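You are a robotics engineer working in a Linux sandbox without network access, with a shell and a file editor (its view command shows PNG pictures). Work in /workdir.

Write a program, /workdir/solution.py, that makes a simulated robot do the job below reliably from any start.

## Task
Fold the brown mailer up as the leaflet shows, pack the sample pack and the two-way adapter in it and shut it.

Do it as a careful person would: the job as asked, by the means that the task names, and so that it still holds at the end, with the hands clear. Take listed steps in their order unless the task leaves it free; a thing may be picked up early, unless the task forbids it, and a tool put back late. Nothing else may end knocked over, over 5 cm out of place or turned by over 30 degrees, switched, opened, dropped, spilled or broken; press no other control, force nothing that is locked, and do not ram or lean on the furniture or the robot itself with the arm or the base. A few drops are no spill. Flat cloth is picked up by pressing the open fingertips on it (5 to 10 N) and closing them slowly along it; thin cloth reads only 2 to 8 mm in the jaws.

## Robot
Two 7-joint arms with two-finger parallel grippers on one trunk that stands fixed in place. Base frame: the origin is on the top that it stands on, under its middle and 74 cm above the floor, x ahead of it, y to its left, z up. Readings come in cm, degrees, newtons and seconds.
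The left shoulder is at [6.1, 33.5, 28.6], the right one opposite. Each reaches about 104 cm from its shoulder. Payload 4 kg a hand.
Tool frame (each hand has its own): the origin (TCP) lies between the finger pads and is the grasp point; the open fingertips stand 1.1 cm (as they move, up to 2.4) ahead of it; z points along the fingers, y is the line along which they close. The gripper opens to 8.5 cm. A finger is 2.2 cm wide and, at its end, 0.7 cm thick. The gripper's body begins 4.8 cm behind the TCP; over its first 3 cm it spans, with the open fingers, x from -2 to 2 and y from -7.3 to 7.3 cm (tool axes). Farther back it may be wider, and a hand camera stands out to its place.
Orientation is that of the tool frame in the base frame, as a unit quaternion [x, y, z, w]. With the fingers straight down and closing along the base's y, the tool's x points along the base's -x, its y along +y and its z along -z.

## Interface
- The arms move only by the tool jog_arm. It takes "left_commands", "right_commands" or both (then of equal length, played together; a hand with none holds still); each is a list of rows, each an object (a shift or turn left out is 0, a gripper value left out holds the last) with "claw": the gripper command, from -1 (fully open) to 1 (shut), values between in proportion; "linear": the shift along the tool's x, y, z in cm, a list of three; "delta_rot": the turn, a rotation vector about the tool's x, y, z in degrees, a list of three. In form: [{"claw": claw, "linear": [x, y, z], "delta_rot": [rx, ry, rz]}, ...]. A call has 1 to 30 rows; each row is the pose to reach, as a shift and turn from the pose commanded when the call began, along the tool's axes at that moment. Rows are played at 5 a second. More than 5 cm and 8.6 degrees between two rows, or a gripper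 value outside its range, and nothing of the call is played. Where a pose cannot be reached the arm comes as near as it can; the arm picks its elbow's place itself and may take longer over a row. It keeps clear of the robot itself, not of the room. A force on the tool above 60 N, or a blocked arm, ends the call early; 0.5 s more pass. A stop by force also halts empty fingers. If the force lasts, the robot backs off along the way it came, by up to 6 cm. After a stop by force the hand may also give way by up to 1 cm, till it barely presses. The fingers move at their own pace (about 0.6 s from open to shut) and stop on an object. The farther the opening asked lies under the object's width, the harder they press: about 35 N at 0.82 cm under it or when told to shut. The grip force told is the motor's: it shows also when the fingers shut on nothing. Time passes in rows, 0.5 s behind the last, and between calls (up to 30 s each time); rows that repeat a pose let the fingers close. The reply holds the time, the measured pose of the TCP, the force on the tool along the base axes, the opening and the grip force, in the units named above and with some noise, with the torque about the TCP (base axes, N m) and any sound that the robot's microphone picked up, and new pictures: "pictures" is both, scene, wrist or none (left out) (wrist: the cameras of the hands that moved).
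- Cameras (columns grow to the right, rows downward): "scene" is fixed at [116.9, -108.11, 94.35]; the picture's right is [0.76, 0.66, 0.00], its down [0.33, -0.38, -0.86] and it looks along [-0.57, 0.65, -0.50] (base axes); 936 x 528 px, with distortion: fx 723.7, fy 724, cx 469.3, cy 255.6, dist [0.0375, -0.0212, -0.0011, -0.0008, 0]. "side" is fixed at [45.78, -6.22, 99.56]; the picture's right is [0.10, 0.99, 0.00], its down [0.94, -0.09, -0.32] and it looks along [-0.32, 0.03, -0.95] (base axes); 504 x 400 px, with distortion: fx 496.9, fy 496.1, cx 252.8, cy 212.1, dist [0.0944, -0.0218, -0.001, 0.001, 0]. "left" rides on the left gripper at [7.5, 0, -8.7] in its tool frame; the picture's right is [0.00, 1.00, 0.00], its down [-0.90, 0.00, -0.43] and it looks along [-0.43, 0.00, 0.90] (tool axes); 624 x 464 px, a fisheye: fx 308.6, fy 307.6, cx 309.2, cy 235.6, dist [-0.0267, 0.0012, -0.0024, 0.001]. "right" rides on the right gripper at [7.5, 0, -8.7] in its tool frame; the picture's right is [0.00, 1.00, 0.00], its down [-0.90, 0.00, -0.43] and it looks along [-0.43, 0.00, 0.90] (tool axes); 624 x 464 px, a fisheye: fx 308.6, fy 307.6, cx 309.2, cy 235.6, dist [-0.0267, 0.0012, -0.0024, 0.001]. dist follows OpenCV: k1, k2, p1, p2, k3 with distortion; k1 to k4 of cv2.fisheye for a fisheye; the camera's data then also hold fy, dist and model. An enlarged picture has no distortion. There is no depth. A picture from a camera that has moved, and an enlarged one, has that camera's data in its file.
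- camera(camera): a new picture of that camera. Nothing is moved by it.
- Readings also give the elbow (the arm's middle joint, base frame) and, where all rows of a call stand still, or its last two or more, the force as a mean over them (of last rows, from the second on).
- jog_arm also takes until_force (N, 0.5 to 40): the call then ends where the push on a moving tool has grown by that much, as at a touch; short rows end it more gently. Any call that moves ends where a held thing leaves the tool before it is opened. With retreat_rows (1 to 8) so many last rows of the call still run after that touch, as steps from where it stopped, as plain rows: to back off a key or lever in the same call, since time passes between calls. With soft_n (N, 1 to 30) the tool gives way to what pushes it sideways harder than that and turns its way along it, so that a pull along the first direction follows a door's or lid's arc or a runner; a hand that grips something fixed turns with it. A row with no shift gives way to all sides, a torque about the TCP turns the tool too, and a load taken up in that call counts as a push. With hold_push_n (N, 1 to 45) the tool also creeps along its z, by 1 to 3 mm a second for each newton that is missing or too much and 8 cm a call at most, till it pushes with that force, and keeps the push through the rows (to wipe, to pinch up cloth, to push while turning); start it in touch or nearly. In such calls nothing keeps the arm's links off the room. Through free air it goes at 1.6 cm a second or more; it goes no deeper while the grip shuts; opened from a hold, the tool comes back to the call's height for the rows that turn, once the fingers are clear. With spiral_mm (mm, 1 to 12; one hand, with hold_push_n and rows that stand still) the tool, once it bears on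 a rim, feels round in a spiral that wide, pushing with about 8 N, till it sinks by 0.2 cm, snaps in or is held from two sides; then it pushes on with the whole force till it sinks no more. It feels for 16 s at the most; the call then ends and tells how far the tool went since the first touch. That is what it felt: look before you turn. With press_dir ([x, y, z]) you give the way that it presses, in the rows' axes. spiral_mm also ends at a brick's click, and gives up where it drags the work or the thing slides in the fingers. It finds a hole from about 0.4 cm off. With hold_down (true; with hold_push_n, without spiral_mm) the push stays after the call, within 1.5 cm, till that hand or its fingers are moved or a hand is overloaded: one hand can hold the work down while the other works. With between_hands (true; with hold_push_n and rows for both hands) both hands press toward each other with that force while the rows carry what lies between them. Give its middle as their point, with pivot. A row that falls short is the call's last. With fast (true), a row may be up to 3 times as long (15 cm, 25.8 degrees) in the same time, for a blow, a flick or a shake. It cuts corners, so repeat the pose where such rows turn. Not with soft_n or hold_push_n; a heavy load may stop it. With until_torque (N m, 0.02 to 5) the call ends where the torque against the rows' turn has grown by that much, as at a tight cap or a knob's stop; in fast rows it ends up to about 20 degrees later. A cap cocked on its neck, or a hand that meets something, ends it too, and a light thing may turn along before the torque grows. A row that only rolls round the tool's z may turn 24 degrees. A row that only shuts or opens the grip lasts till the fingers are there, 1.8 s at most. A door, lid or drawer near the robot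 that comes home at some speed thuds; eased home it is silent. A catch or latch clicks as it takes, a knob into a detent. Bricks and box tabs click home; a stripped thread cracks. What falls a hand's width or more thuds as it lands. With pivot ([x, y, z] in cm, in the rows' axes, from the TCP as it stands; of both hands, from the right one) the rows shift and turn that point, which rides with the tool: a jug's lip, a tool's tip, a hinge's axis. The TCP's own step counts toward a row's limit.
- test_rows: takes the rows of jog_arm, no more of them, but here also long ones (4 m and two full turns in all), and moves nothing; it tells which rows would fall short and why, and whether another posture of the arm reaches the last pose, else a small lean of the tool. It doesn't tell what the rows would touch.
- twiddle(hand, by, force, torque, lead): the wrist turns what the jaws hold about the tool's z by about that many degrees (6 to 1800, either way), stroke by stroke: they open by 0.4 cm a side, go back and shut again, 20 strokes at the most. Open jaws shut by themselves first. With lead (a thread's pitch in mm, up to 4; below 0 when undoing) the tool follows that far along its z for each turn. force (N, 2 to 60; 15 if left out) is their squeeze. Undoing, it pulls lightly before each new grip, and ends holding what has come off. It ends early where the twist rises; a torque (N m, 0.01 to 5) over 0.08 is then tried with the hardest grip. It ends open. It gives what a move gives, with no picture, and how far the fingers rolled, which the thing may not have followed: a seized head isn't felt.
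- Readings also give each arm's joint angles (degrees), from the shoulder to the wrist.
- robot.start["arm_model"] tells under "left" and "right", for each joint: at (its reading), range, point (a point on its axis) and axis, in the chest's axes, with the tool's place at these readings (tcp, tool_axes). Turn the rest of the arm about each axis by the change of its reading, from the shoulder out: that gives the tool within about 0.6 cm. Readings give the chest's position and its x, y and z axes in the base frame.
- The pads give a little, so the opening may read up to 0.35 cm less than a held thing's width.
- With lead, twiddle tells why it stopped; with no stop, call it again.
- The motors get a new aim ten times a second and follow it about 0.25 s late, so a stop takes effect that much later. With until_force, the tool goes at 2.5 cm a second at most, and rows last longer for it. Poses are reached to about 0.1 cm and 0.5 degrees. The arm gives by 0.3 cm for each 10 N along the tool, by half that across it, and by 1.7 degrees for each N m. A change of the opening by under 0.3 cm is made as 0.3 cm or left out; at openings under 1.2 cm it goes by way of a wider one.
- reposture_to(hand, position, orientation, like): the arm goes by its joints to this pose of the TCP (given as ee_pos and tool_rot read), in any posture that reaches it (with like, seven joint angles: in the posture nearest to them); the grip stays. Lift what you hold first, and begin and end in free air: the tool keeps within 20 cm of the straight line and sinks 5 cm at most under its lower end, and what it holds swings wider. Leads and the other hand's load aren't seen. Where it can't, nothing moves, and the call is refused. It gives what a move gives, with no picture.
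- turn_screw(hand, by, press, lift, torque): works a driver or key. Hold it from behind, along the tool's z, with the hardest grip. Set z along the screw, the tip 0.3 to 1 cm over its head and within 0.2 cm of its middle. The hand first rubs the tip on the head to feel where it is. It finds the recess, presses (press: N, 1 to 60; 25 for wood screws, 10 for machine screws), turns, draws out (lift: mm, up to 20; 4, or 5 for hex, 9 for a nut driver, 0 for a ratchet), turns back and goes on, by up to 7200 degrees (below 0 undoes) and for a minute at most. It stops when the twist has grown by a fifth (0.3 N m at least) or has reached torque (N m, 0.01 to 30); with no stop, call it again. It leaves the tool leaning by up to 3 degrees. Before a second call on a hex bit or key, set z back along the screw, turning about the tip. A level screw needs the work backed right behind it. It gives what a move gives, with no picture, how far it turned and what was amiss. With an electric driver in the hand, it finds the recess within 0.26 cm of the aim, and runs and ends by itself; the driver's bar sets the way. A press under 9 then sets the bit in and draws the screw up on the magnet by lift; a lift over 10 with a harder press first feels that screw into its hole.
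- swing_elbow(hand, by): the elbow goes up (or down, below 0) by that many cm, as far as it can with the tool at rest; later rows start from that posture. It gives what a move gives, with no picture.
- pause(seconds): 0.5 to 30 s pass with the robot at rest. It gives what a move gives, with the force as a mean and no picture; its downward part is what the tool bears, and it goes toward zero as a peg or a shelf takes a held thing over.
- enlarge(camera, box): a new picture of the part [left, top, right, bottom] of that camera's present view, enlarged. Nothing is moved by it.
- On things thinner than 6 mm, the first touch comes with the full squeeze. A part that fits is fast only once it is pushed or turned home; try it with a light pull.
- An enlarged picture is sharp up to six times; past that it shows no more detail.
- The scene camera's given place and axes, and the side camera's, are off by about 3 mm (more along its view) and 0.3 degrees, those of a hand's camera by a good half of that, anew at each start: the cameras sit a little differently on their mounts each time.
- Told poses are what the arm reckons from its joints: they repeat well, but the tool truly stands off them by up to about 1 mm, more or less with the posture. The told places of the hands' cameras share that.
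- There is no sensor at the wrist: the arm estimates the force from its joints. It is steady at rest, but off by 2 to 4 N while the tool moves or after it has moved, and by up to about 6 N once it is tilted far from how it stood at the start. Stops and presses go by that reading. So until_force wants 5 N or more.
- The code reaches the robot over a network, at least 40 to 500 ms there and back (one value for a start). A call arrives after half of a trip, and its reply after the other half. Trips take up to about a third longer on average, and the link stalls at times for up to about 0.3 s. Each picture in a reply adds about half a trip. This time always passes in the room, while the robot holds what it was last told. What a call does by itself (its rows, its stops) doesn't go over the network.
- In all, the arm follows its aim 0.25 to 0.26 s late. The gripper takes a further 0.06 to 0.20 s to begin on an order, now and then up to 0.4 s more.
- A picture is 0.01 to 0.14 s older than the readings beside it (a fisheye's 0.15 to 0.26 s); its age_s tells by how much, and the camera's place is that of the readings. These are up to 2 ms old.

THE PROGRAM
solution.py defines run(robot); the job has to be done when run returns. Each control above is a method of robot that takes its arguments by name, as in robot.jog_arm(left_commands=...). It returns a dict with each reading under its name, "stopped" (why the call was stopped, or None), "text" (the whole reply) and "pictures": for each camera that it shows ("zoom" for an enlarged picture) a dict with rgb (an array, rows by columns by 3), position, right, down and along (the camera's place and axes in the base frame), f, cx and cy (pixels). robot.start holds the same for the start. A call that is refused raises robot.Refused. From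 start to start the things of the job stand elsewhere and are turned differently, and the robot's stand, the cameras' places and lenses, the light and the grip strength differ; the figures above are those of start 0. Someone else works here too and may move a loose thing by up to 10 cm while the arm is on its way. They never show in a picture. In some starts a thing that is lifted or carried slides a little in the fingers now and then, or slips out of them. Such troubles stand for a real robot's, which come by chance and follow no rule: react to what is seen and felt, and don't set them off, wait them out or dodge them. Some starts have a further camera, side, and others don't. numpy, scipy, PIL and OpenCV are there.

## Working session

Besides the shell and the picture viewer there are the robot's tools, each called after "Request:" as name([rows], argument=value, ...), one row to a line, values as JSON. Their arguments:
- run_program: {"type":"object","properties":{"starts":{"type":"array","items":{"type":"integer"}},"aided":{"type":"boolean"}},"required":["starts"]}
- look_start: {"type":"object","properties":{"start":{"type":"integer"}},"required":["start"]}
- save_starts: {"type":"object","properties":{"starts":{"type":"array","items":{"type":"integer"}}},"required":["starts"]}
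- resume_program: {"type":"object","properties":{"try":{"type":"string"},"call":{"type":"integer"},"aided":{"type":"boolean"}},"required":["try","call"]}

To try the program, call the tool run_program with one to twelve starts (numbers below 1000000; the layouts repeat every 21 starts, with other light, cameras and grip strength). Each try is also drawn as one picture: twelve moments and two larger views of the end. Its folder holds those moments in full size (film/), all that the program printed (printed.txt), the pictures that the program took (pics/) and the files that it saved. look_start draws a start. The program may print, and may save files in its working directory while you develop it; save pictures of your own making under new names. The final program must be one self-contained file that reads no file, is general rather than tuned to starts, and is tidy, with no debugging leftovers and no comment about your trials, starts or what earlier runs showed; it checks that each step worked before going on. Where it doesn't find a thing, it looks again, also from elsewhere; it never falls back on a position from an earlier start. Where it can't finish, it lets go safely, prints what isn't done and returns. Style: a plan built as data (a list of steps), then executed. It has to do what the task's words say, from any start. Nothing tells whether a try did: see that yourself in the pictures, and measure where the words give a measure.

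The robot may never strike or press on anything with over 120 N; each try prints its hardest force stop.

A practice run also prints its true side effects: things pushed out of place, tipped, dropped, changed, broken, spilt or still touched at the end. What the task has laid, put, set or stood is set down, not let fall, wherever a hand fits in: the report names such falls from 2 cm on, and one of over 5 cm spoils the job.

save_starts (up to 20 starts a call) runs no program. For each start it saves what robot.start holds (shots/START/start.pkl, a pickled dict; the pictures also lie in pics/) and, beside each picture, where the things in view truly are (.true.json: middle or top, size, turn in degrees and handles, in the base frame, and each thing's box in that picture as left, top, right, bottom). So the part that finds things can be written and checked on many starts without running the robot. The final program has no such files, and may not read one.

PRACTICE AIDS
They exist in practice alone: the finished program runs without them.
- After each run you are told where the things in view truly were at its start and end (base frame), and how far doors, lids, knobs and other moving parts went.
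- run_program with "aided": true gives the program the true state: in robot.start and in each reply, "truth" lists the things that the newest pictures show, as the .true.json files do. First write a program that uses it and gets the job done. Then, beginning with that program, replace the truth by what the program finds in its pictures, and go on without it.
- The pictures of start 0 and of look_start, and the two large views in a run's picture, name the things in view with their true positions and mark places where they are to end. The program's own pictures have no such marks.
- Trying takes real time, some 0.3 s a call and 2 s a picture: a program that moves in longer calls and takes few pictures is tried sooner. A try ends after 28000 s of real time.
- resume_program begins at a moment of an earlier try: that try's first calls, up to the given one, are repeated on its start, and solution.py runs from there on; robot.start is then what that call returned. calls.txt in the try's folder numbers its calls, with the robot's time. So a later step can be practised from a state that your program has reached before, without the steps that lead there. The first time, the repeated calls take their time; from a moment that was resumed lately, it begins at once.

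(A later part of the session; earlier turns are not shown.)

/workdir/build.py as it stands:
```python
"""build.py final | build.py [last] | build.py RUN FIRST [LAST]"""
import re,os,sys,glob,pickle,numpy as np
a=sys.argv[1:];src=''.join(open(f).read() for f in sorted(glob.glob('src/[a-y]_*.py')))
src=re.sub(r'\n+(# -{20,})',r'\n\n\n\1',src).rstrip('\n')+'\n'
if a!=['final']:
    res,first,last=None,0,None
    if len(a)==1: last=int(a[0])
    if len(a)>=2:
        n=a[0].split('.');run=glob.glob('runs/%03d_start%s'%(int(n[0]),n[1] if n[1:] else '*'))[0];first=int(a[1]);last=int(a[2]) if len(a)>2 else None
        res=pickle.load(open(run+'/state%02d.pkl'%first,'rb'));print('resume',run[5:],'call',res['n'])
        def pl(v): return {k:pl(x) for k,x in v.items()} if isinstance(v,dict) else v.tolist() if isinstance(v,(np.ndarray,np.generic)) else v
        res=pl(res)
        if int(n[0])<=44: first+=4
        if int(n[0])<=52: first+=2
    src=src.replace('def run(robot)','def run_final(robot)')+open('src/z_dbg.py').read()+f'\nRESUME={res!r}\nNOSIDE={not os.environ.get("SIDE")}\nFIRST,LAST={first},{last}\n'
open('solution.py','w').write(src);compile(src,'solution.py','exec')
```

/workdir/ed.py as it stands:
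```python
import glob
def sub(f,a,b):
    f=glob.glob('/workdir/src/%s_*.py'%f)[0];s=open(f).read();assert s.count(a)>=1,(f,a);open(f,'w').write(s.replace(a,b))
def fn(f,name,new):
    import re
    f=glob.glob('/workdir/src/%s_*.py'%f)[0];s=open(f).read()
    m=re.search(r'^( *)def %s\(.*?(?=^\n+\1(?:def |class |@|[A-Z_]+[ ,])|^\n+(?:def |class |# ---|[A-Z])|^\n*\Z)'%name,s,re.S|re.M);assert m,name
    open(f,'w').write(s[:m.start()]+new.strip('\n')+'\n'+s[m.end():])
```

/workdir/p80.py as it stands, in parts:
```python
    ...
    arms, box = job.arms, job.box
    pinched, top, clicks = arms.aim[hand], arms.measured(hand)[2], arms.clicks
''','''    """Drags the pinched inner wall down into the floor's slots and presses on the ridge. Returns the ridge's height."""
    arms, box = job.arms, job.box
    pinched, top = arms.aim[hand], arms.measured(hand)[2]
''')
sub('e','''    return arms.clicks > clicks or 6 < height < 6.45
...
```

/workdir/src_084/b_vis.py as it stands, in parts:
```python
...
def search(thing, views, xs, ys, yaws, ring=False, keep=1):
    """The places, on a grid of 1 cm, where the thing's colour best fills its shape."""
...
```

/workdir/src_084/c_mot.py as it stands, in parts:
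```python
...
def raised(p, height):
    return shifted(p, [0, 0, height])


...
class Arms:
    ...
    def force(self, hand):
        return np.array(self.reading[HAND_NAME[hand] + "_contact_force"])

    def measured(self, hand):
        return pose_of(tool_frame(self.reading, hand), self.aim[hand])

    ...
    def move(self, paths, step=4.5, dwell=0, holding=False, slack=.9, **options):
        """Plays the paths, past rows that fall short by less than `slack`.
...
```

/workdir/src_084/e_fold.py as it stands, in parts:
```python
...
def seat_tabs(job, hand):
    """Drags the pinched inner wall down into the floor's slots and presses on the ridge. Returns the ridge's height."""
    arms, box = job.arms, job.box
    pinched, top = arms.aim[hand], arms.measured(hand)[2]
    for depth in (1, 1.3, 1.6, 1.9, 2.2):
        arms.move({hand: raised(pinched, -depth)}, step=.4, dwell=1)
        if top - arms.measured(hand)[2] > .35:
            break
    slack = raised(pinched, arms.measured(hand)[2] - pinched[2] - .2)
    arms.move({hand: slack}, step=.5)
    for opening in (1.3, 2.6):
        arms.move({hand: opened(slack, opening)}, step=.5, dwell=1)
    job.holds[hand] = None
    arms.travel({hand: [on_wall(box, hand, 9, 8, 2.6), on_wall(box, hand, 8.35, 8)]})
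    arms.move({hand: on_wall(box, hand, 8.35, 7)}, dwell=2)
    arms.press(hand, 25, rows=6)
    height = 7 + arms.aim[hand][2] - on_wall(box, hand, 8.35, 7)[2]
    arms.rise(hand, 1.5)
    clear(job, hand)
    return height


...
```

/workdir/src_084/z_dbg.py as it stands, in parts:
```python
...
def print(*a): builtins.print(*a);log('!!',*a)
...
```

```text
truly, at the start (base frame, cm): brown mailer middle [23.5, -3.8, 0.2], turned 87.0 degrees; sample pack middle [0.7, -21.6, 1.0], turned -39.0 degrees; brown mailer inside top [23.1, -3.8, 0.3], turned 87.0 degrees; two-way adapter middle [13.0, 21.1, 1.0], turned 81.0 degrees; brown mailer right front ear middle [32.9, 7.3, 0.2], turned to -0.0 degrees (shut 90.0, open 0.0); brown mailer front wall middle [32.5, -4.3, 0.2], turned to 0.0 degrees (shut 90.0, open 0.0); brown mailer right outer wall middle [24.1, 8.7, 0.2], turned to -0.0 degrees (shut 90.0, open 0.0); brown mailer right wall top middle [24.3, 12.1, 0.2], turned to 0.0 degrees (shut 90.0, open 0.0); brown mailer left front ear middle [31.8, -15.9, 0.2], turned to -0.0 degrees (shut 90.0, open 0.0); brown mailer right inner wall middle [24.4, 15.6, 0.2], turned to 0.0 degrees (shut 90.0, open 0.0); brown mailer left inner wall middle [22.5, -23.2, 0.2], turned to 0.0 degrees (shut 90.0, open 0.0); brown mailer left wall top middle [22.7, -19.8, 0.2], turned to 0.0 degrees (shut 90.0, open 0.0); brown mailer left outer wall middle [22.8, -16.3, 0.2], turned to -0.0 degrees (shut 90.0, open 0.0); brown mailer right back ear middle [15.1, 8.2, 0.2], turned to 0.0 degrees (shut 90.0, open 0.0); brown mailer back wall middle [14.4, -3.4, 0.2], turned to -0.0 degrees (shut 90.0, open 0.0); brown mailer left back ear middle [14.0, -15.0, 0.2], turned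 to 0.0 degrees (shut 90.0, open 0.0)
truly, at the end (base frame, cm): brown mailer middle [29.1, 0.0, 0.2], turned 90.0 degrees; sample pack middle [29.4, -3.2, 1.3], turned -180.0 degrees; brown mailer inside top [28.7, 0.0, 0.3], turned 90.0 degrees; two-way adapter middle [28.5, 3.6, 1.3], turned 179.0 degrees; brown mailer right wall top middle [29.1, 9.0, 6.4], turned to 92.1 degrees (shut 90.0, open 0.0); brown mailer left wall top middle [29.1, -9.0, 6.4], turned to 92.4 degrees (shut 90.0, open 0.0); brown mailer right front ear middle [32.4, 9.0, 3.2], turned to 89.5 degrees (shut 90.0, open 0.0); brown mailer left front ear middle [32.4, -9.0, 3.2], turned to 89.5 degrees (shut 90.0, open 0.0); brown mailer right lid wing middle [28.9, 8.3, 4.0], turned to 89.0 degrees (shut 90.0, open 0.0); brown mailer left lid wing middle [28.9, -8.3, 4.0], turned to 87.9 degrees (shut 90.0, open 0.0); brown mailer right outer wall middle [29.1, 9.4, 3.3], turned to 89.6 degrees (shut 90.0, open 0.0); brown mailer left outer wall middle [29.1, -9.3, 3.3], turned to 89.6 degrees (shut 90.0, open 0.0); brown mailer right inner wall middle [29.1, 8.7, 3.3], turned to 87.3 degrees (shut 90.0, open 0.0); brown mailer left inner wall middle [29.1, -8.7, 3.3], turned to 88.0 degrees (shut 90.0, open 0.0); brown mailer right back ear middle [25.8, 9.0, 3.2], turned to 89.5 degrees (shut 90.0, open 0.0); brown mailer left back ear middle [25.8, -9.0, 3.2], turned to 89.5 degrees (shut 90.0, open 0.0)
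truly, parts that move: brown mailer right front ear turns from 90 (shut) to 0 (open) degrees: -0 at the start, -56.2 to 151.9 on the way, 89.5 at the end; brown mailer front wall turns from 90 (shut) to 0 (open) degrees: 0 at the start, 0 to 154.4 on the way, 89.6 at the end; brown mailer right outer wall turns from 90 (shut) to 0 (open) degrees: -0 at the start, -0 to 90.4 on the way, 89.6 at the end; brown mailer right wall top turns from 90 (shut) to 0 (open) degrees: 0 at the start, 0 to 98.8 on the way, 92.1 at the end; brown mailer left front ear turns from 90 (shut) to 0 (open) degrees: -0 at the start, -56.2 to 148.2 on the way, 89.5 at the end; brown mailer right inner wall turns from 90 (shut) to 0 (open) degrees: 0 at the start, 0 to 107.5 on the way, 87.3 at the end; brown mailer left inner wall turns from 90 (shut) to 0 (open) degrees: 0 at the start, 0 to 111.7 on the way, 88 at the end; brown mailer left wall top turns from 90 (shut) to 0 (open) degrees: 0 at the start, 0 to 98.3 on the way, 92.4 at the end
Trouble with 'pack the adapter': the adapter has moved.
The mailer is folded, packed and shut.
```

```bash
cd /workdir && cat cl.py; grep -n -i 'stop\|limit' runs/084_start5004/calls.txt | head; head -3 runs/084_start5004/calls.txt | cut -c1-300; ls runs/084_start5004; ls runs/084_start5004/pics | wc -l; cat src/c_mot.py
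```

```text
import sys
L=[l.split() for l in open('runs/%s/calls.txt'%sys.argv[1])][int(sys.argv[2])-1:int(sys.argv[3]) if sys.argv[3:] else None]
out=[];last=None
for w in L:
    k=w[3][:3]
    if k!=last: out.append(f' {w[0]}@{float(w[1]):.0f}:')
    out.append(k[0]);last=k
print(''.join(out))
1 0.1 s camera
2 0.2 s camera
3 0.3 s camera
calls.txt
film
film.png
pics
printed.txt
solution.py
526

class Eyes:
    """Takes pictures and keeps the corrections of the cameras' places and colours."""

    def __init__(self, robot, arms):
        self.robot, self.arms = robot, arms
        self.cameras = ["left", "right", "scene"]
        self.forget()

    def forget(self):
        self.mounts = {name: np.zeros(6) for name in self.cameras}
        self.gains = {name: np.ones(3) for name in self.cameras}

    def views(self, cameras=None):
        return [View(name, self.robot.camera(camera=name)["pictures"][name], self.mounts[name], self.gains[name],
                     robot_balls(self.arms.reading, name)) for name in cameras or self.cameras]

    def balance(self, views):
        self.gains = {name: white_balance([view for view in views if view.name == name]) for name in self.cameras}
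        for view in views:
            view.develop(self.gains[view.name])


# ---------------------------------------------------------------- moving
# A pose is [x, y, z of the fingertips, bearing of the hand's camera, lean toward x, lean toward y, opening].

UPPER_ARM, FOREARM = 42.08, 31.43
EASY_POSTURE = [0, 15, 0, 90, 0, 75, 0]


def pose(x, y, z, facing=0., lean=(0., 0.), opening=0.):
    return np.array([x, y, z, facing, *lean, opening], float)


def tool_axes(p):
    return turn([-p[5], p[4], 0]) @ turn([0, 0, p[3]]) @ np.diag([1., -1, -1])


def finger_reach(opening):
    """How far the fingertips stand ahead of the TCP."""
    return np.sqrt(32.5 - (max(opening, 0) / 2 - .6) ** 2) - 3.27


def frame_of(p):
    axes = tool_axes(p)
    return rigid(axes, p[:3] - finger_reach(p[6]) * axes[:, 2])


def pose_of(frame, like):
    """The pose with this tool frame, with the opening and the winding of the pose `like`."""
    top = -frame[:3, 2]
    lean = unit(top[:2]) * np.degrees(np.arctan2(np.hypot(*top[:2]), top[2]))
    facing = bearing(turn([lean[1], -lean[0], 0]) @ frame[:3, 0])
    tip = frame[:3, 3] - finger_reach(like[6]) * top
    return pose(*tip, like[3] + wrap(facing - like[3]), lean, like[6])


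def shifted(p, shift):
    return np.r_[p[:3] + shift, p[3:]]


def raised(p, height):
    return shifted(p, [0, 0, height])


def withdrawn(p, distance):
    return shifted(p, -distance * tool_axes(p)[:, 2])


def opened(p, opening):
    return np.r_[p[:6], opening]


def swung(p, point, rotvec):
    rotation = turn(rotvec)
    return pose_of(rigid(rotation, point - rotation @ point) @ frame_of(p), p)


def by_corner(p):
    """Raises a leaning hand so that the fingertips' lowest corner is at the pose's height."""
    axes = tool_axes(p)
    return raised(p, 1.1 * abs(axes[2, 0]) + (.75 + p[6] / 2) * abs(axes[2, 1]))


def wrist(p):
    lean = np.hypot(*p[4:6])
    return p[:3] + (30.95 + finger_reach(p[6])) * np.r_[unit(p[4:6]) * sin(lean), cos(lean)]


def elbow(hand, p):
    """Where the elbow is when it points upward."""
    way = wrist(p) - shoulder(hand)
    span, way = np.linalg.norm(way), unit(way)
    along = (UPPER_ARM ** 2 - FOREARM ** 2 + span ** 2) / (2 * span)
    return shoulder(hand) + along * way + np.sqrt(max(UPPER_ARM ** 2 - along ** 2, 0)) * unit([0, 0, 1] - way[2] * way)


def cramp(hand, p):
    """How much nearer to its shoulder the wrist would be than the elbow allows."""
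    return 25.3 - np.linalg.norm(wrist(p) - shoulder(hand))


def winding(hand, p):
    """About how far the last joint is turned from its middle."""
    return p[3] - bearing(wrist(p) - shoulder(hand))


def eased(hand, p, way=None):
    """Leans the hand that way, or else away from its shoulder, until the arm is not cramped."""
    p, way = p.copy(), unit((p[:3] - shoulder(hand))[:2]) if way is None else way
    while cramp(hand, p) > 0 and np.hypot(*p[4:6]) < 70:
        p[4:6] += .5 * way
    return p


class Arms:
    """Moves the hands along lists of poses."""

    def __init__(self, robot):
        self.robot, self.reading, self.aim, self.clicks = robot, robot.start, {}, 0
        for hand, name in HAND_NAME.items():
            outward = bearing(self.reading[name + "_ee_pos"] - shoulder(hand))
            self.aim[hand] = pose(0, 0, 0, outward - hand * self.reading[name + "_joint angles"][6],
                                  opening=min(self.width(hand), 8.5))
        self.settle(HANDS)

    def width(self, hand):
        return self.reading[HAND_NAME[hand] + "_width"]

    def force(self, hand):
        return np.array(self.reading[HAND_NAME[hand] + "_contact_force"])

    def measured(self, hand):
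        return pose_of(tool_frame(self.reading, hand), self.aim[hand])

    def settle(self, hands):
        self.aim.update({hand: self.measured(hand) for hand in hands})

    def rows(self, paths, step):
        """Cuts the paths into rows short enough for the arms, played together."""
        paths = {hand: path if isinstance(path, list) else [path] for hand, path in paths.items()}
        rows, last = [], self.aim
        for i in range(max(map(len, paths.values()))):
            goal = {hand: path[min(i, len(path) - 1)] for hand, path in paths.items()}
            changes = [goal[hand] - last[hand] for hand in paths]
            count = int(np.ceil(max(
                max((np.linalg.norm(d[:3]) + .042 * np.hypot(*d[4:6]) + .3 * abs(d[6])) / step,
                    (abs(d[3]) + np.hypot(*d[4:6])) / 8.3, 1) for d in changes)))
            rows += [{hand: last[hand] + d * (k + 1) / count for hand, d in zip(paths, changes)}
                     for k in range(count)]
            last = goal
        return rows

    def commands(self, rows):
        commands = {}
        for hand in rows[0]:
            undo, rotvec, listed = np.linalg.inv(frame_of(self.aim[hand])), np.zeros(3), []
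            for row in rows:
                step = undo @ frame_of(row[hand])
                short = np.degrees(Rotation.from_matrix(step[:3, :3]).as_rotvec())
                rotvec = min(short, short - 360 * unit(short), key=lambda way: np.linalg.norm(way - rotvec))
                listed.append({"linear": step[:3, 3].tolist(), "delta_rot": rotvec.tolist(),
                               "claw": float(np.clip(1 - row[hand][6] / 4.25, -1, 1))})
            commands[HAND_NAME[hand] + "_commands"] = listed
        return commands

    def move(self, paths, step=4.5, dwell=0, holding=False, slack=.9, **options):
        """Plays the paths, past rows that fall short by less than `slack`.

        Returns False where a touch that was asked for ended them.
        """
        rows = self.rows(paths, step)
        rows += rows[-1:] * dwell
        for _ in range(25):
            widest_turn = max(abs(row[hand] - self.aim[hand])[3:6].sum() for row in rows[:30] for hand in row)
            count = 30 if widest_turn < 170 else 19
            batch, rows = rows[:count], rows[count:]
            self.reading = self.robot.jog_arm(**self.commands(batch), **options)
            self.aim.update(batch[-1])
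            stopped, text = self.reading["stopped"], self.reading["text"]
            short = re.search(r"out of reach.*?row (\d+).*?short by ([\d.]+) cm", text)
            self.clicks += text.count("click")
            if stopped or short or "hold_push_n" in options:
                self.settle(paths)
            if stopped and "as was asked" in text:
                return False
            if short:
                require(float(short[2]) < slack, "an arm fell short")
                rows = batch[int(short[1]):] + rows
            elif stopped:
                require("left the tool" in text and not holding, str(stopped))
                rows = batch[int(re.search(r"stopped in row (\d+)", text)[1]):] + rows or batch[-1:]
            if not rows:
                return True
            if stopped or short:
                rows = self.rows({hand: [row[hand] for row in rows] for hand in paths}, max(step, 1.5 * slack))
        raise Failed("an arm does not get on")

    def uncramped(self, paths, step):
        rows = self.rows(paths, step)
        return {hand: [eased(hand, row[hand]) for row in rows] for hand in paths}

    def travel(self, paths, step=4.4, **options):
        """Moves through free air, leaning away from the shoulder where the way passes near it."""
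        self.move(self.uncramped(paths, step), slack=2.5, **options)
        self.settle(paths)

    def reaches(self, hand, path):
        """Whether the arm can follow the path from where it is."""
        rows = self.rows(self.uncramped({hand: path}, 6), 12)
        rows = rows[::-1 - len(rows) // 30][::-1]
        try:
            return "fall short" not in self.robot.test_rows(**self.commands(rows))["text"]
        except self.robot.Refused:
            return False

    def press(self, hand, force, path=None, rows=3):
        """Presses straight down, along the path if there is one, and keeps pressing until the hand is moved."""
        down = tool_axes(self.aim[hand]).T @ [0, 0, -1]
        self.move({hand: path or self.aim[hand]}, step=1.2, dwell=rows,
                  hold_push_n=force, hold_down=True, press_dir=down.tolist())

    def rise(self, hand, height):
        self.move({hand: raised(self.aim[hand], height)})
        self.settle([hand])

    def lift_elbow(self, hand):
        self.reading = self.robot.swing_elbow(hand=HAND_NAME[hand], by=25)

    def is_tangled(self, hand):
        """Whether the arm's elbow is bent over backward or turned far from pointing up."""
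        joints = self.reading[HAND_NAME[hand] + "_joint angles"]
        return joints[1] < 0 or abs(joints[2]) > 55

    def reposture(self, hand):
        tool = frame_of(self.aim[hand])
        self.reading = self.robot.reposture_to(
            hand=HAND_NAME[hand], position=tool[:3, 3].tolist(), like=EASY_POSTURE,
            orientation=Rotation.from_matrix(tool[:3, :3]).as_quat().tolist())
        self.settle([hand])

    def wait(self, seconds):
        self.reading = self.robot.pause(seconds=seconds)
```

View /workdir/runs/084_start5002/film.png

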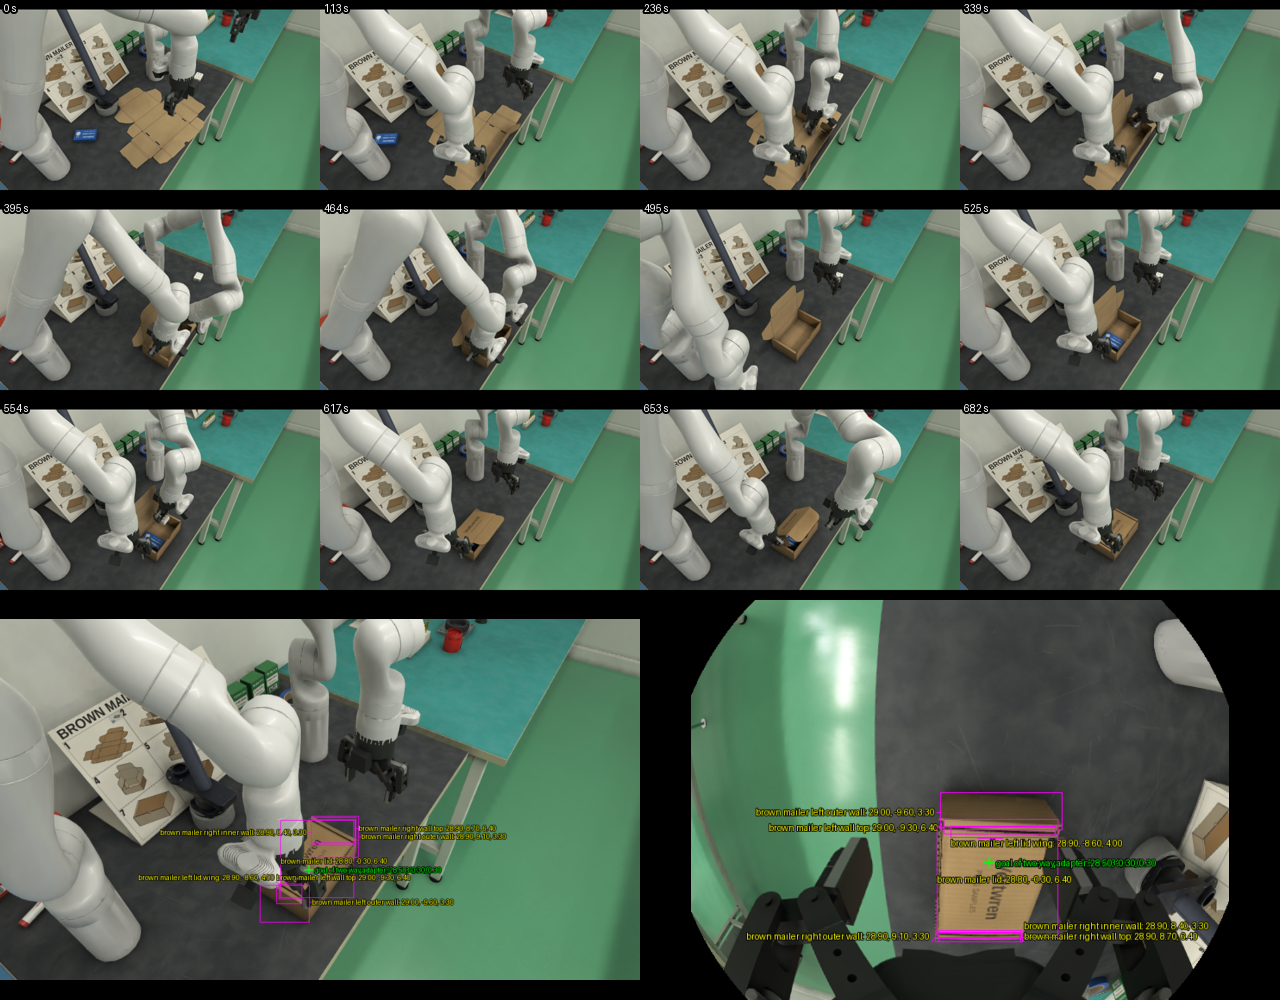

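```bash
cd /workdir && python3 cl.py 084_start5002 430 500; ls runs/084_start5002/pics | grep png | tail -32 | tr '\n' ' '; echo; python3 cl.py 084_start5004 270 440; cat mont.py
```

```text
 430@525:cc 432@530:j 433@530:ccc 436@534:jj 438@537:tt 440@540:j 441@540:cc 443@541:j 444@541:cc 446@544:jjjj 450@553:cccccc 456@556:jjjjjjj 463@567:c 464@570:jj 466@572:ccc 469@574:ss 471@577:jjjjjjjjj 480@599:ccc 483@601:jjjjjjj 490@617:cccccc 496@621:jj 498@623:ccc
482_scene.png 490_left.png 493_left.png 494_right.png 495_scene.png 507_left.png 508_right.png 509_scene.png 517_left.png 518_right.png 519_scene.png 520_left.png 521_right.png 522_scene.png 525_left.png 526_right.png 527_scene.png 538_left.png 539_right.png 540_scene.png 541_left.png 542_right.png 543_scene.png 544_left.png 545_right.png 546_scene.png 558_left.png 559_right.png 560_scene.png 562_left.png 563_right.png 564_scene.png 
 270@318:jjjj 274@322:ccc 277@324:jjjjjjjjjjjjjjjjjjjjjjjjjjjj 305@367:ccccccccc 314@371:jjjjjj 320@381:ccccccccc 329@387:jjjjjjjjjjjjjjjjjjjjjjjjjjj 356@429:cccccc 362@433:jjjjjjjjjjj 373@447:cccccc 379@451:jjjjjjjjjjjjjjjj 395@472:cccccc 401@473:j 402@473:ccc 405@474:jjjjj 410@482:ccccccccc 419@484:tt 421@488:j 422@488:cc 424@489:j 425@489:cc 427@492:jjjj 431@498:cccccc 437@500:jjjj
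import sys,glob
from PIL import Image,ImageDraw
def mont(fs,cols,w,out='pics/a.png'):
    ims=[Image.open(f).convert('RGB') for f in fs]
    h=max(int(i.height*w/i.width) for i in ims)
    M=Image.new('RGB',(w*cols,h*((len(ims)+cols-1)//cols)))
    for j,(f,im) in enumerate(zip(fs,ims)):
        im=im.resize((w,int(im.height*w/im.width)),Image.LANCZOS);ImageDraw.Draw(im).text((4,4),f.split('/')[-1],fill=(255,255,0))
        M.paste(im,((j%cols)*w,(j//cols)*h))
    M.save(out)
if __name__=='__main__':
    run=sorted(glob.glob('runs/%03d*'%int(sys.argv[1])))[0]
    fs=sorted(glob.glob(run+'/'+sys.argv[2]))
    sel=eval('fs['+sys.argv[3]+']') if ':' in sys.argv[3] else [fs[int(i)] for i in sys.argv[3].split(',')]
    mont(sel,int(sys.argv[4]),int(sys.argv[5]))
```

```bash
cd /workdir && python3 -c "
from mont import *
import glob
fs=sorted(glob.glob('runs/084_start5004/pics/*.png'))
print([f.split('/')[-1] for f in fs if 330<int(f.split('/')[-1][:3])<425])
"; sed -n '345,380p' runs/084_start5004/calls.txt | tr '\n' ';'; python3 build.py 19
```

```text
['331_left.png', '332_right.png', '333_scene.png', '334_left.png', '335_right.png', '336_scene.png', '343_left.png', '344_right.png', '345_scene.png', '346_left.png', '347_right.png', '348_scene.png', '349_left.png', '350_right.png', '351_scene.png', '381_left.png', '382_right.png', '383_scene.png', '384_left.png', '385_right.png', '386_scene.png', '398_left.png', '399_right.png', '400_scene.png', '401_left.png', '402_right.png', '403_scene.png', '421_left.png', '422_right.png', '423_scene.png', '424_left.png']
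345 415.8 s jog_arm;346 416.7 s jog_arm;347 417.7 s jog_arm;348 419.1 s jog_arm;349 420.0 s jog_arm;350 421.0 s jog_arm;351 421.9 s jog_arm;352 422.9 s jog_arm;353 424.8 s jog_arm;354 425.8 s jog_arm;355 429.0 s jog_arm;356 429.0 s camera;357 429.1 s camera;358 429.2 s camera;359 429.4 s camera;360 429.5 s camera;361 429.6 s camera;362 432.9 s jog_arm;363 433.8 s jog_arm;364 435.9 s jog_arm;365 437.2 s jog_arm;366 438.2 s jog_arm;367 439.1 s jog_arm;368 440.1 s jog_arm;369 441.1 s jog_arm;370 442.9 s jog_arm;371 443.8 s jog_arm;372 447.0 s jog_arm;373 447.1 s camera;374 447.2 s camera;375 447.3 s camera;376 447.4 s camera;377 447.5 s camera;378 447.6 s camera;379 450.9 s jog_arm;380 451.8 s jog_arm;
```

View /workdir/runs/084_start5002/pics/490_left.png

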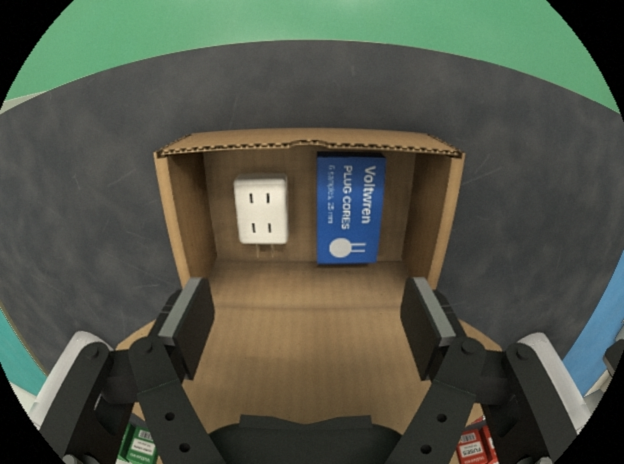

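Request:
run_program(starts=[5004], aided=true)

```text
start 5004: the program ran to its end; ended at 440 s after 364 calls; force stops 0; side effects: mailer left side is still touched; mailer left inner is still touched; picture: runs/085_start5004/film.png
truly, at the start (base frame, cm): brown mailer middle [15.5, 6.4, 0.2], turned 88.0 degrees; sample pack middle [1.2, -20.9, 1.0], turned -21.0 degrees; brown mailer inside top [15.1, 6.4, 0.3], turned 88.0 degrees; two-way adapter middle [22.2, 32.4, 1.0], turned -163.0 degrees; brown mailer front wall middle [24.5, 6.0, 0.2], turned to 0.0 degrees (shut 90.0, open 0.0); brown mailer left front ear middle [23.9, -5.6, 0.2], turned to -0.0 degrees (shut 90.0, open 0.0); brown mailer right front ear middle [24.8, 17.6, 0.2], turned to -0.0 degrees (shut 90.0, open 0.0); brown mailer left outer wall middle [15.0, -6.1, 0.2], turned to -0.0 degrees (shut 90.0, open 0.0); brown mailer left wall top middle [14.8, -9.6, 0.2], turned to 0.0 degrees (shut 90.0, open 0.0); brown mailer right outer wall middle [16.0, 18.9, 0.2], turned to -0.0 degrees (shut 90.0, open 0.0); brown mailer left inner wall middle [14.7, -13.0, 0.2], turned to 0.0 degrees (shut 90.0, open 0.0); brown mailer right wall top middle [16.1, 22.3, 0.2], turned to 0.0 degrees (shut 90.0, open 0.0); brown mailer back wall middle [6.4, 6.7, 0.2], turned to -0.0 degrees (shut 90.0, open 0.0); brown mailer right inner wall middle [16.2, 25.8, 0.2], turned to 0.0 degrees (shut 90.0, open 0.0); brown mailer left back ear middle [6.1, -4.9, 0.2], turned to 0.0 degrees (shut 90.0, open 0.0); brown mailer right back ear middle [7.0, 18.3, 0.2], turned to 0.0 degrees (shut 90.0, open 0.0)
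truly, at the end (base frame, cm): brown mailer middle [30.2, 0.0, 0.2], turned 89.0 degrees; sample pack middle [20.9, -32.1, 1.0], turned -180.0 degrees; brown mailer inside top [29.8, 0.0, 0.3], turned 89.0 degrees; two-way adapter middle [22.2, 32.4, 1.0], turned -163.0 degrees; brown mailer left wall top middle [30.1, -9.0, 6.4], turned to 93.4 degrees (shut 90.0, open 0.0); brown mailer left outer wall middle [30.1, -9.4, 3.3], turned to 90.0 degrees (shut 90.0, open 0.0); brown mailer left inner wall middle [30.1, -8.7, 3.3], turned to 87.1 degrees (shut 90.0, open 0.0); brown mailer left front ear middle [33.4, -9.1, 3.2], turned to 89.6 degrees (shut 90.0, open 0.0); brown mailer left back ear middle [26.8, -9.0, 3.2], turned to 89.6 degrees (shut 90.0, open 0.0); brown mailer left lid wing middle [24.0, -10.5, 12.3], turned to 0.3 degrees (shut 90.0, open 0.0); brown mailer front wall middle [36.2, -0.1, 3.3], turned to 88.9 degrees (shut 90.0, open 0.0); brown mailer back wall middle [24.3, 0.1, 3.3], turned to 89.2 degrees (shut 90.0, open 0.0); brown mailer right lid wing middle [24.3, 10.6, 12.3], turned to 0.0 degrees (shut 90.0, open 0.0); brown mailer lid middle [24.1, 0.1, 12.2], turned to -0.0 degrees (shut 90.0, open 0.0); brown mailer right wall top middle [30.3, 9.0, 6.4], turned to 93.8 degrees (shut 90.0, open 0.0); brown mailer right outer wall middle [30.3, 9.3, 3.3], turned to 89.6 degrees (shut 90.0, open 0.0)
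truly, parts that move: brown mailer front wall turns from 90 (shut) to 0 (open) degrees: 0 at the start, 0 to 155.8 on the way, 88.9 at the end; brown mailer left front ear turns from 90 (shut) to 0 (open) degrees: -0 at the start, -60.8 to 148.3 on the way, 89.6 at the end; brown mailer right front ear turns from 90 (shut) to 0 (open) degrees: -0 at the start, -60.8 to 152.5 on the way, 89.5 at the end; brown mailer left outer wall turns from 90 (shut) to 0 (open) degrees: -0 at the start, -0 to 90.4 on the way, 90 at the end; brown mailer left wall top turns from 90 (shut) to 0 (open) degrees: 0 at the start, 0 to 98.2 on the way, 93.4 at the end; brown mailer right outer wall turns from 90 (shut) to 0 (open) degrees: -0 at the start, -0 to 90.5 on the way, 89.6 at the end; brown mailer left inner wall turns from 90 (shut) to 0 (open) degrees: 0 at the start, 0 to 113.4 on the way, 87.1 at the end; brown mailer right wall top turns from 90 (shut) to 0 (open) degrees: 0 at the start, 0 to 98.4 on the way, 93.8 at the end
```

```bash
cd /workdir && grep -h 'seat_tabs\|^P \|squeeze_side' runs/085_*/log.txt | cut -c1-150; python3 - <<'EOF'
import glob,re
for log in sorted(glob.glob('/workdir/runs/0[5-8]*/log.txt')):
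    if int(log[14:17])<56: continue
    out=[];cur=[]
    for l in open(log):
        if ' seat_tabs<' in l:
            m=re.search(r'[LR]F\((.*?)\)w([\d.]+)',l)
            if m: cur.append(m[1].split(',')[2]+('!' if 'click' in l else ''))
            elif 'click' in l: cur.append('!')
        if l.startswith('P '): out.append(' '.join(cur)+' ['+l.split()[5]+']');cur=[]
    if out: print(log[14:-8],' | '.join(out))
EOF
```

```text
. #282 t342 squeeze_side<roll_side TR=93
. #283 t344 squeeze_side<roll_side TR=98 IR=28
. #284 t345 squeeze_side<roll_side IR=47
. #285 t346 squeeze_side<roll_side IR=53
. #286 t347 squeeze_side<roll_side OR=90 TR=81 IR=86
. #287 t348 squeeze_side<roll_side feR=91 TR=70 IR=103
. #288 t350 squeeze_side<roll_side TR=66 IR=113
. #290 t352 squeeze_side<roll_side RF(-2,5,2)w1.0 
. #291 t353 squeeze_side<roll_side TR=70 IR=110
. #292 t354 seat_tabs<roll_side RF(-5,-0,26)w1.0 TR=81 IR=99 heard: click, click
. #293 t356 seat_tabs<roll_side RF(-5,-1,30)w1.0 
. #294 t357 seat_tabs<roll_side RF(-6,-2,36)w1.0 
. #295 t358 seat_tabs<roll_side RF(-6,-2,44)w1.0 
. #296 t359 seat_tabs<roll_side RF(-7,-2,51)w1.0 
. #297 t360 seat_tabs<roll_side TR=83 IR=98
P press from 7.23 to 6.05 [-4.  4. 25.] clicks 2 lean [12. -0.]
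. #303 t368 rise<seat_tabs RF(-2,5,-6)w0.0 b@[30.3,-0.1,0.2] 89/0
. #338 t412 squeeze_side<roll_side TL=94
. #339 t413 squeeze_side<roll_side TL=91 IL=32
. #340 t414 squeeze_side<roll_side OL=89 TL=98 IL=45
. #341 t416 squeeze_side<roll_side IL=52
. #342 t417 squeeze_side<roll_side OL=90 TL=85 IL=80
. #343 t418 squeeze_side<roll_side LF(1,4,5)w1.6 feL=92 beL=92 TL=71 IL=102
. #344 t420 squeeze_side<roll_side LF(0,5,8)w1.0 feL=90 beL=90 TL=66 IL=114
. #345 t421 squeeze_side<roll_side LF(-2,0,8)w0.9 
. #346 t422 squeeze_side<roll_side LF(0,-0,9)w1.0 
. #347 t423 squeeze_side<roll_side LF(-0,1,9)w0.9 TL=69 IL=111
. #348 t424 seat_tabs<roll_side LF(-3,3,30)w1.0 TL=80 IL=100 heard: click, click
. #349 t425 seat_tabs<roll_side LF(-3,4,35)w1.0 
. #350 t427 seat_tabs<roll_side LF(-3,6,39)w1.0 
. #352 t429 seat_tabs<roll_side IL=98
P press from 7.23 to 6.04 [-2. -3. 26.] clicks 4 lean [12. -0.]
074_start3001 28! 30 37 41 49 [6.06] | 32 39 44 47 53! 4 [6.07]
074_start3004 32 35! 40 39 7 [6.08] | 31 37! 38 38 7 [6.08]
074_start3005 21! 21 [6.13] | 19! [6.07]
074_start3009 28 35 39 45! 47 6 [6.09] | 25! 28 [6.04]
074_start3014 29 35! 38 38 6 [6.05] | 29 35! 39 38 5 [6.03]
079_start3001 22 31 35 42 49 6 [6.07]
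085_start5004 26! 30 36 44 51 [6.05] | 30! 35 39 [6.04]
```

```bash
cd /workdir && python3 - <<'EOF'
import glob,re,collections,numpy as np
F=collections.defaultdict(list);C=collections.Counter()
for log in sorted(glob.glob('/workdir/runs/0[5-8]*/log.txt')):
    if int(log[14:17])<63: continue
    for l in open(log):
        w=l.split()
        if w and w[0] in '.*' and len(w)>3 and w[1][0]=='#':
            for m in re.finditer(r'[LR]F\((.*?)\)w',l): F[w[3]].append(np.linalg.norm(eval(m[1])))
            if 'click' in l: C[w[3],l.count('click')]+=1
for k,v in sorted(F.items(),key=lambda kv:-max(kv[1]))[:16]: print(k,len(v),np.round(np.percentile(v,[50,90,100])))
print(C)
EOF
cat > p92.py <<'EOF'
from ed import *
sub('e','''    pinched, top = arms.aim[hand], arms.measured(hand)[2]
    for depth in (1, 1.3, 1.6, 1.9, 2.2):
        arms.move({hand: raised(pinched, -depth)}, step=.4, dwell=1)
        if top - arms.measured(hand)[2] > .35:
''','''    pinched, top, clicks = arms.aim[hand], arms.measured(hand)[2], arms.clicks
    for depth in (1, 1.3, 1.6, 1.8, 2, 2.2):
        arms.move({hand: raised(pinched, -depth)}, step=.4, dwell=1)
        if arms.clicks >= clicks + 2 or arms.force(hand)[2] > 50 or top - arms.measured(hand)[2] > .35:
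''')
EOF
python3 p92.py
```

```text
seat_tabs<roll_side 237 [34. 47. 56.]
crease_flap<raise_front 30 [24. 26. 27.]
swing_back_wall<roll_side 1 [18. 18. 18.]
lift_flap<raise_front 27 [15. 17. 18.]
lift_flap<stand_back_ear 54 [11. 14. 17.]
lift_flap<lift_flap 6 [14. 15. 16.]
catch_edge<lift_flap 390 [ 9. 13. 15.]
raise_side<roll_side 13 [ 6. 10. 12.]
crease_tuck 90 [ 8. 10. 12.]
squeeze_side<roll_side 243 [ 7. 10. 11.]
slide_held<set_box_back 18 [ 7. 10. 11.]
drop_wing<fold_wings 13 [ 6. 10. 10.]
fold_wings 31 [ 7.  9. 10.]
swing_back_wall<raise_back 13 [6. 7. 9.]
rise<seat_tabs 15 [7. 8. 8.]
shut_lid 6 [6. 7. 8.]
Counter({('seat_tabs<roll_side', 2): 55})
```

```bash
cd /workdir && python3 build.py final && awk 'length>120' solution.py | wc -l && cp solution.py final_086.py && rm -rf src_086 && cp -r src src_086; sed -n '/^def seat_tabs/,/^def side_state/p' solution.py
```

```text
0
def seat_tabs(job, hand):
    """Drags the pinched inner wall down into the floor's slots and presses on the ridge. Returns the ridge's height."""
    arms, box = job.arms, job.box
    pinched, top, clicks = arms.aim[hand], arms.measured(hand)[2], arms.clicks
    for depth in (1, 1.3, 1.6, 1.8, 2, 2.2):
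        arms.move({hand: raised(pinched, -depth)}, step=.4, dwell=1)
        if arms.clicks >= clicks + 2 or arms.force(hand)[2] > 50 or top - arms.measured(hand)[2] > .35:
            break
    slack = raised(pinched, arms.measured(hand)[2] - pinched[2] - .2)
    arms.move({hand: slack}, step=.5)
    for opening in (1.3, 2.6):
        arms.move({hand: opened(slack, opening)}, step=.5, dwell=1)
    job.holds[hand] = None
    arms.travel({hand: [on_wall(box, hand, 9, 8, 2.6), on_wall(box, hand, 8.35, 8)]})
    arms.move({hand: on_wall(box, hand, 8.35, 7)}, dwell=2)
    arms.press(hand, 25, rows=6)
    height = 7 + arms.aim[hand][2] - on_wall(box, hand, 8.35, 7)[2]
    arms.rise(hand, 1.5)
    clear(job, hand)
    return height


def side_state(job, hand):
```

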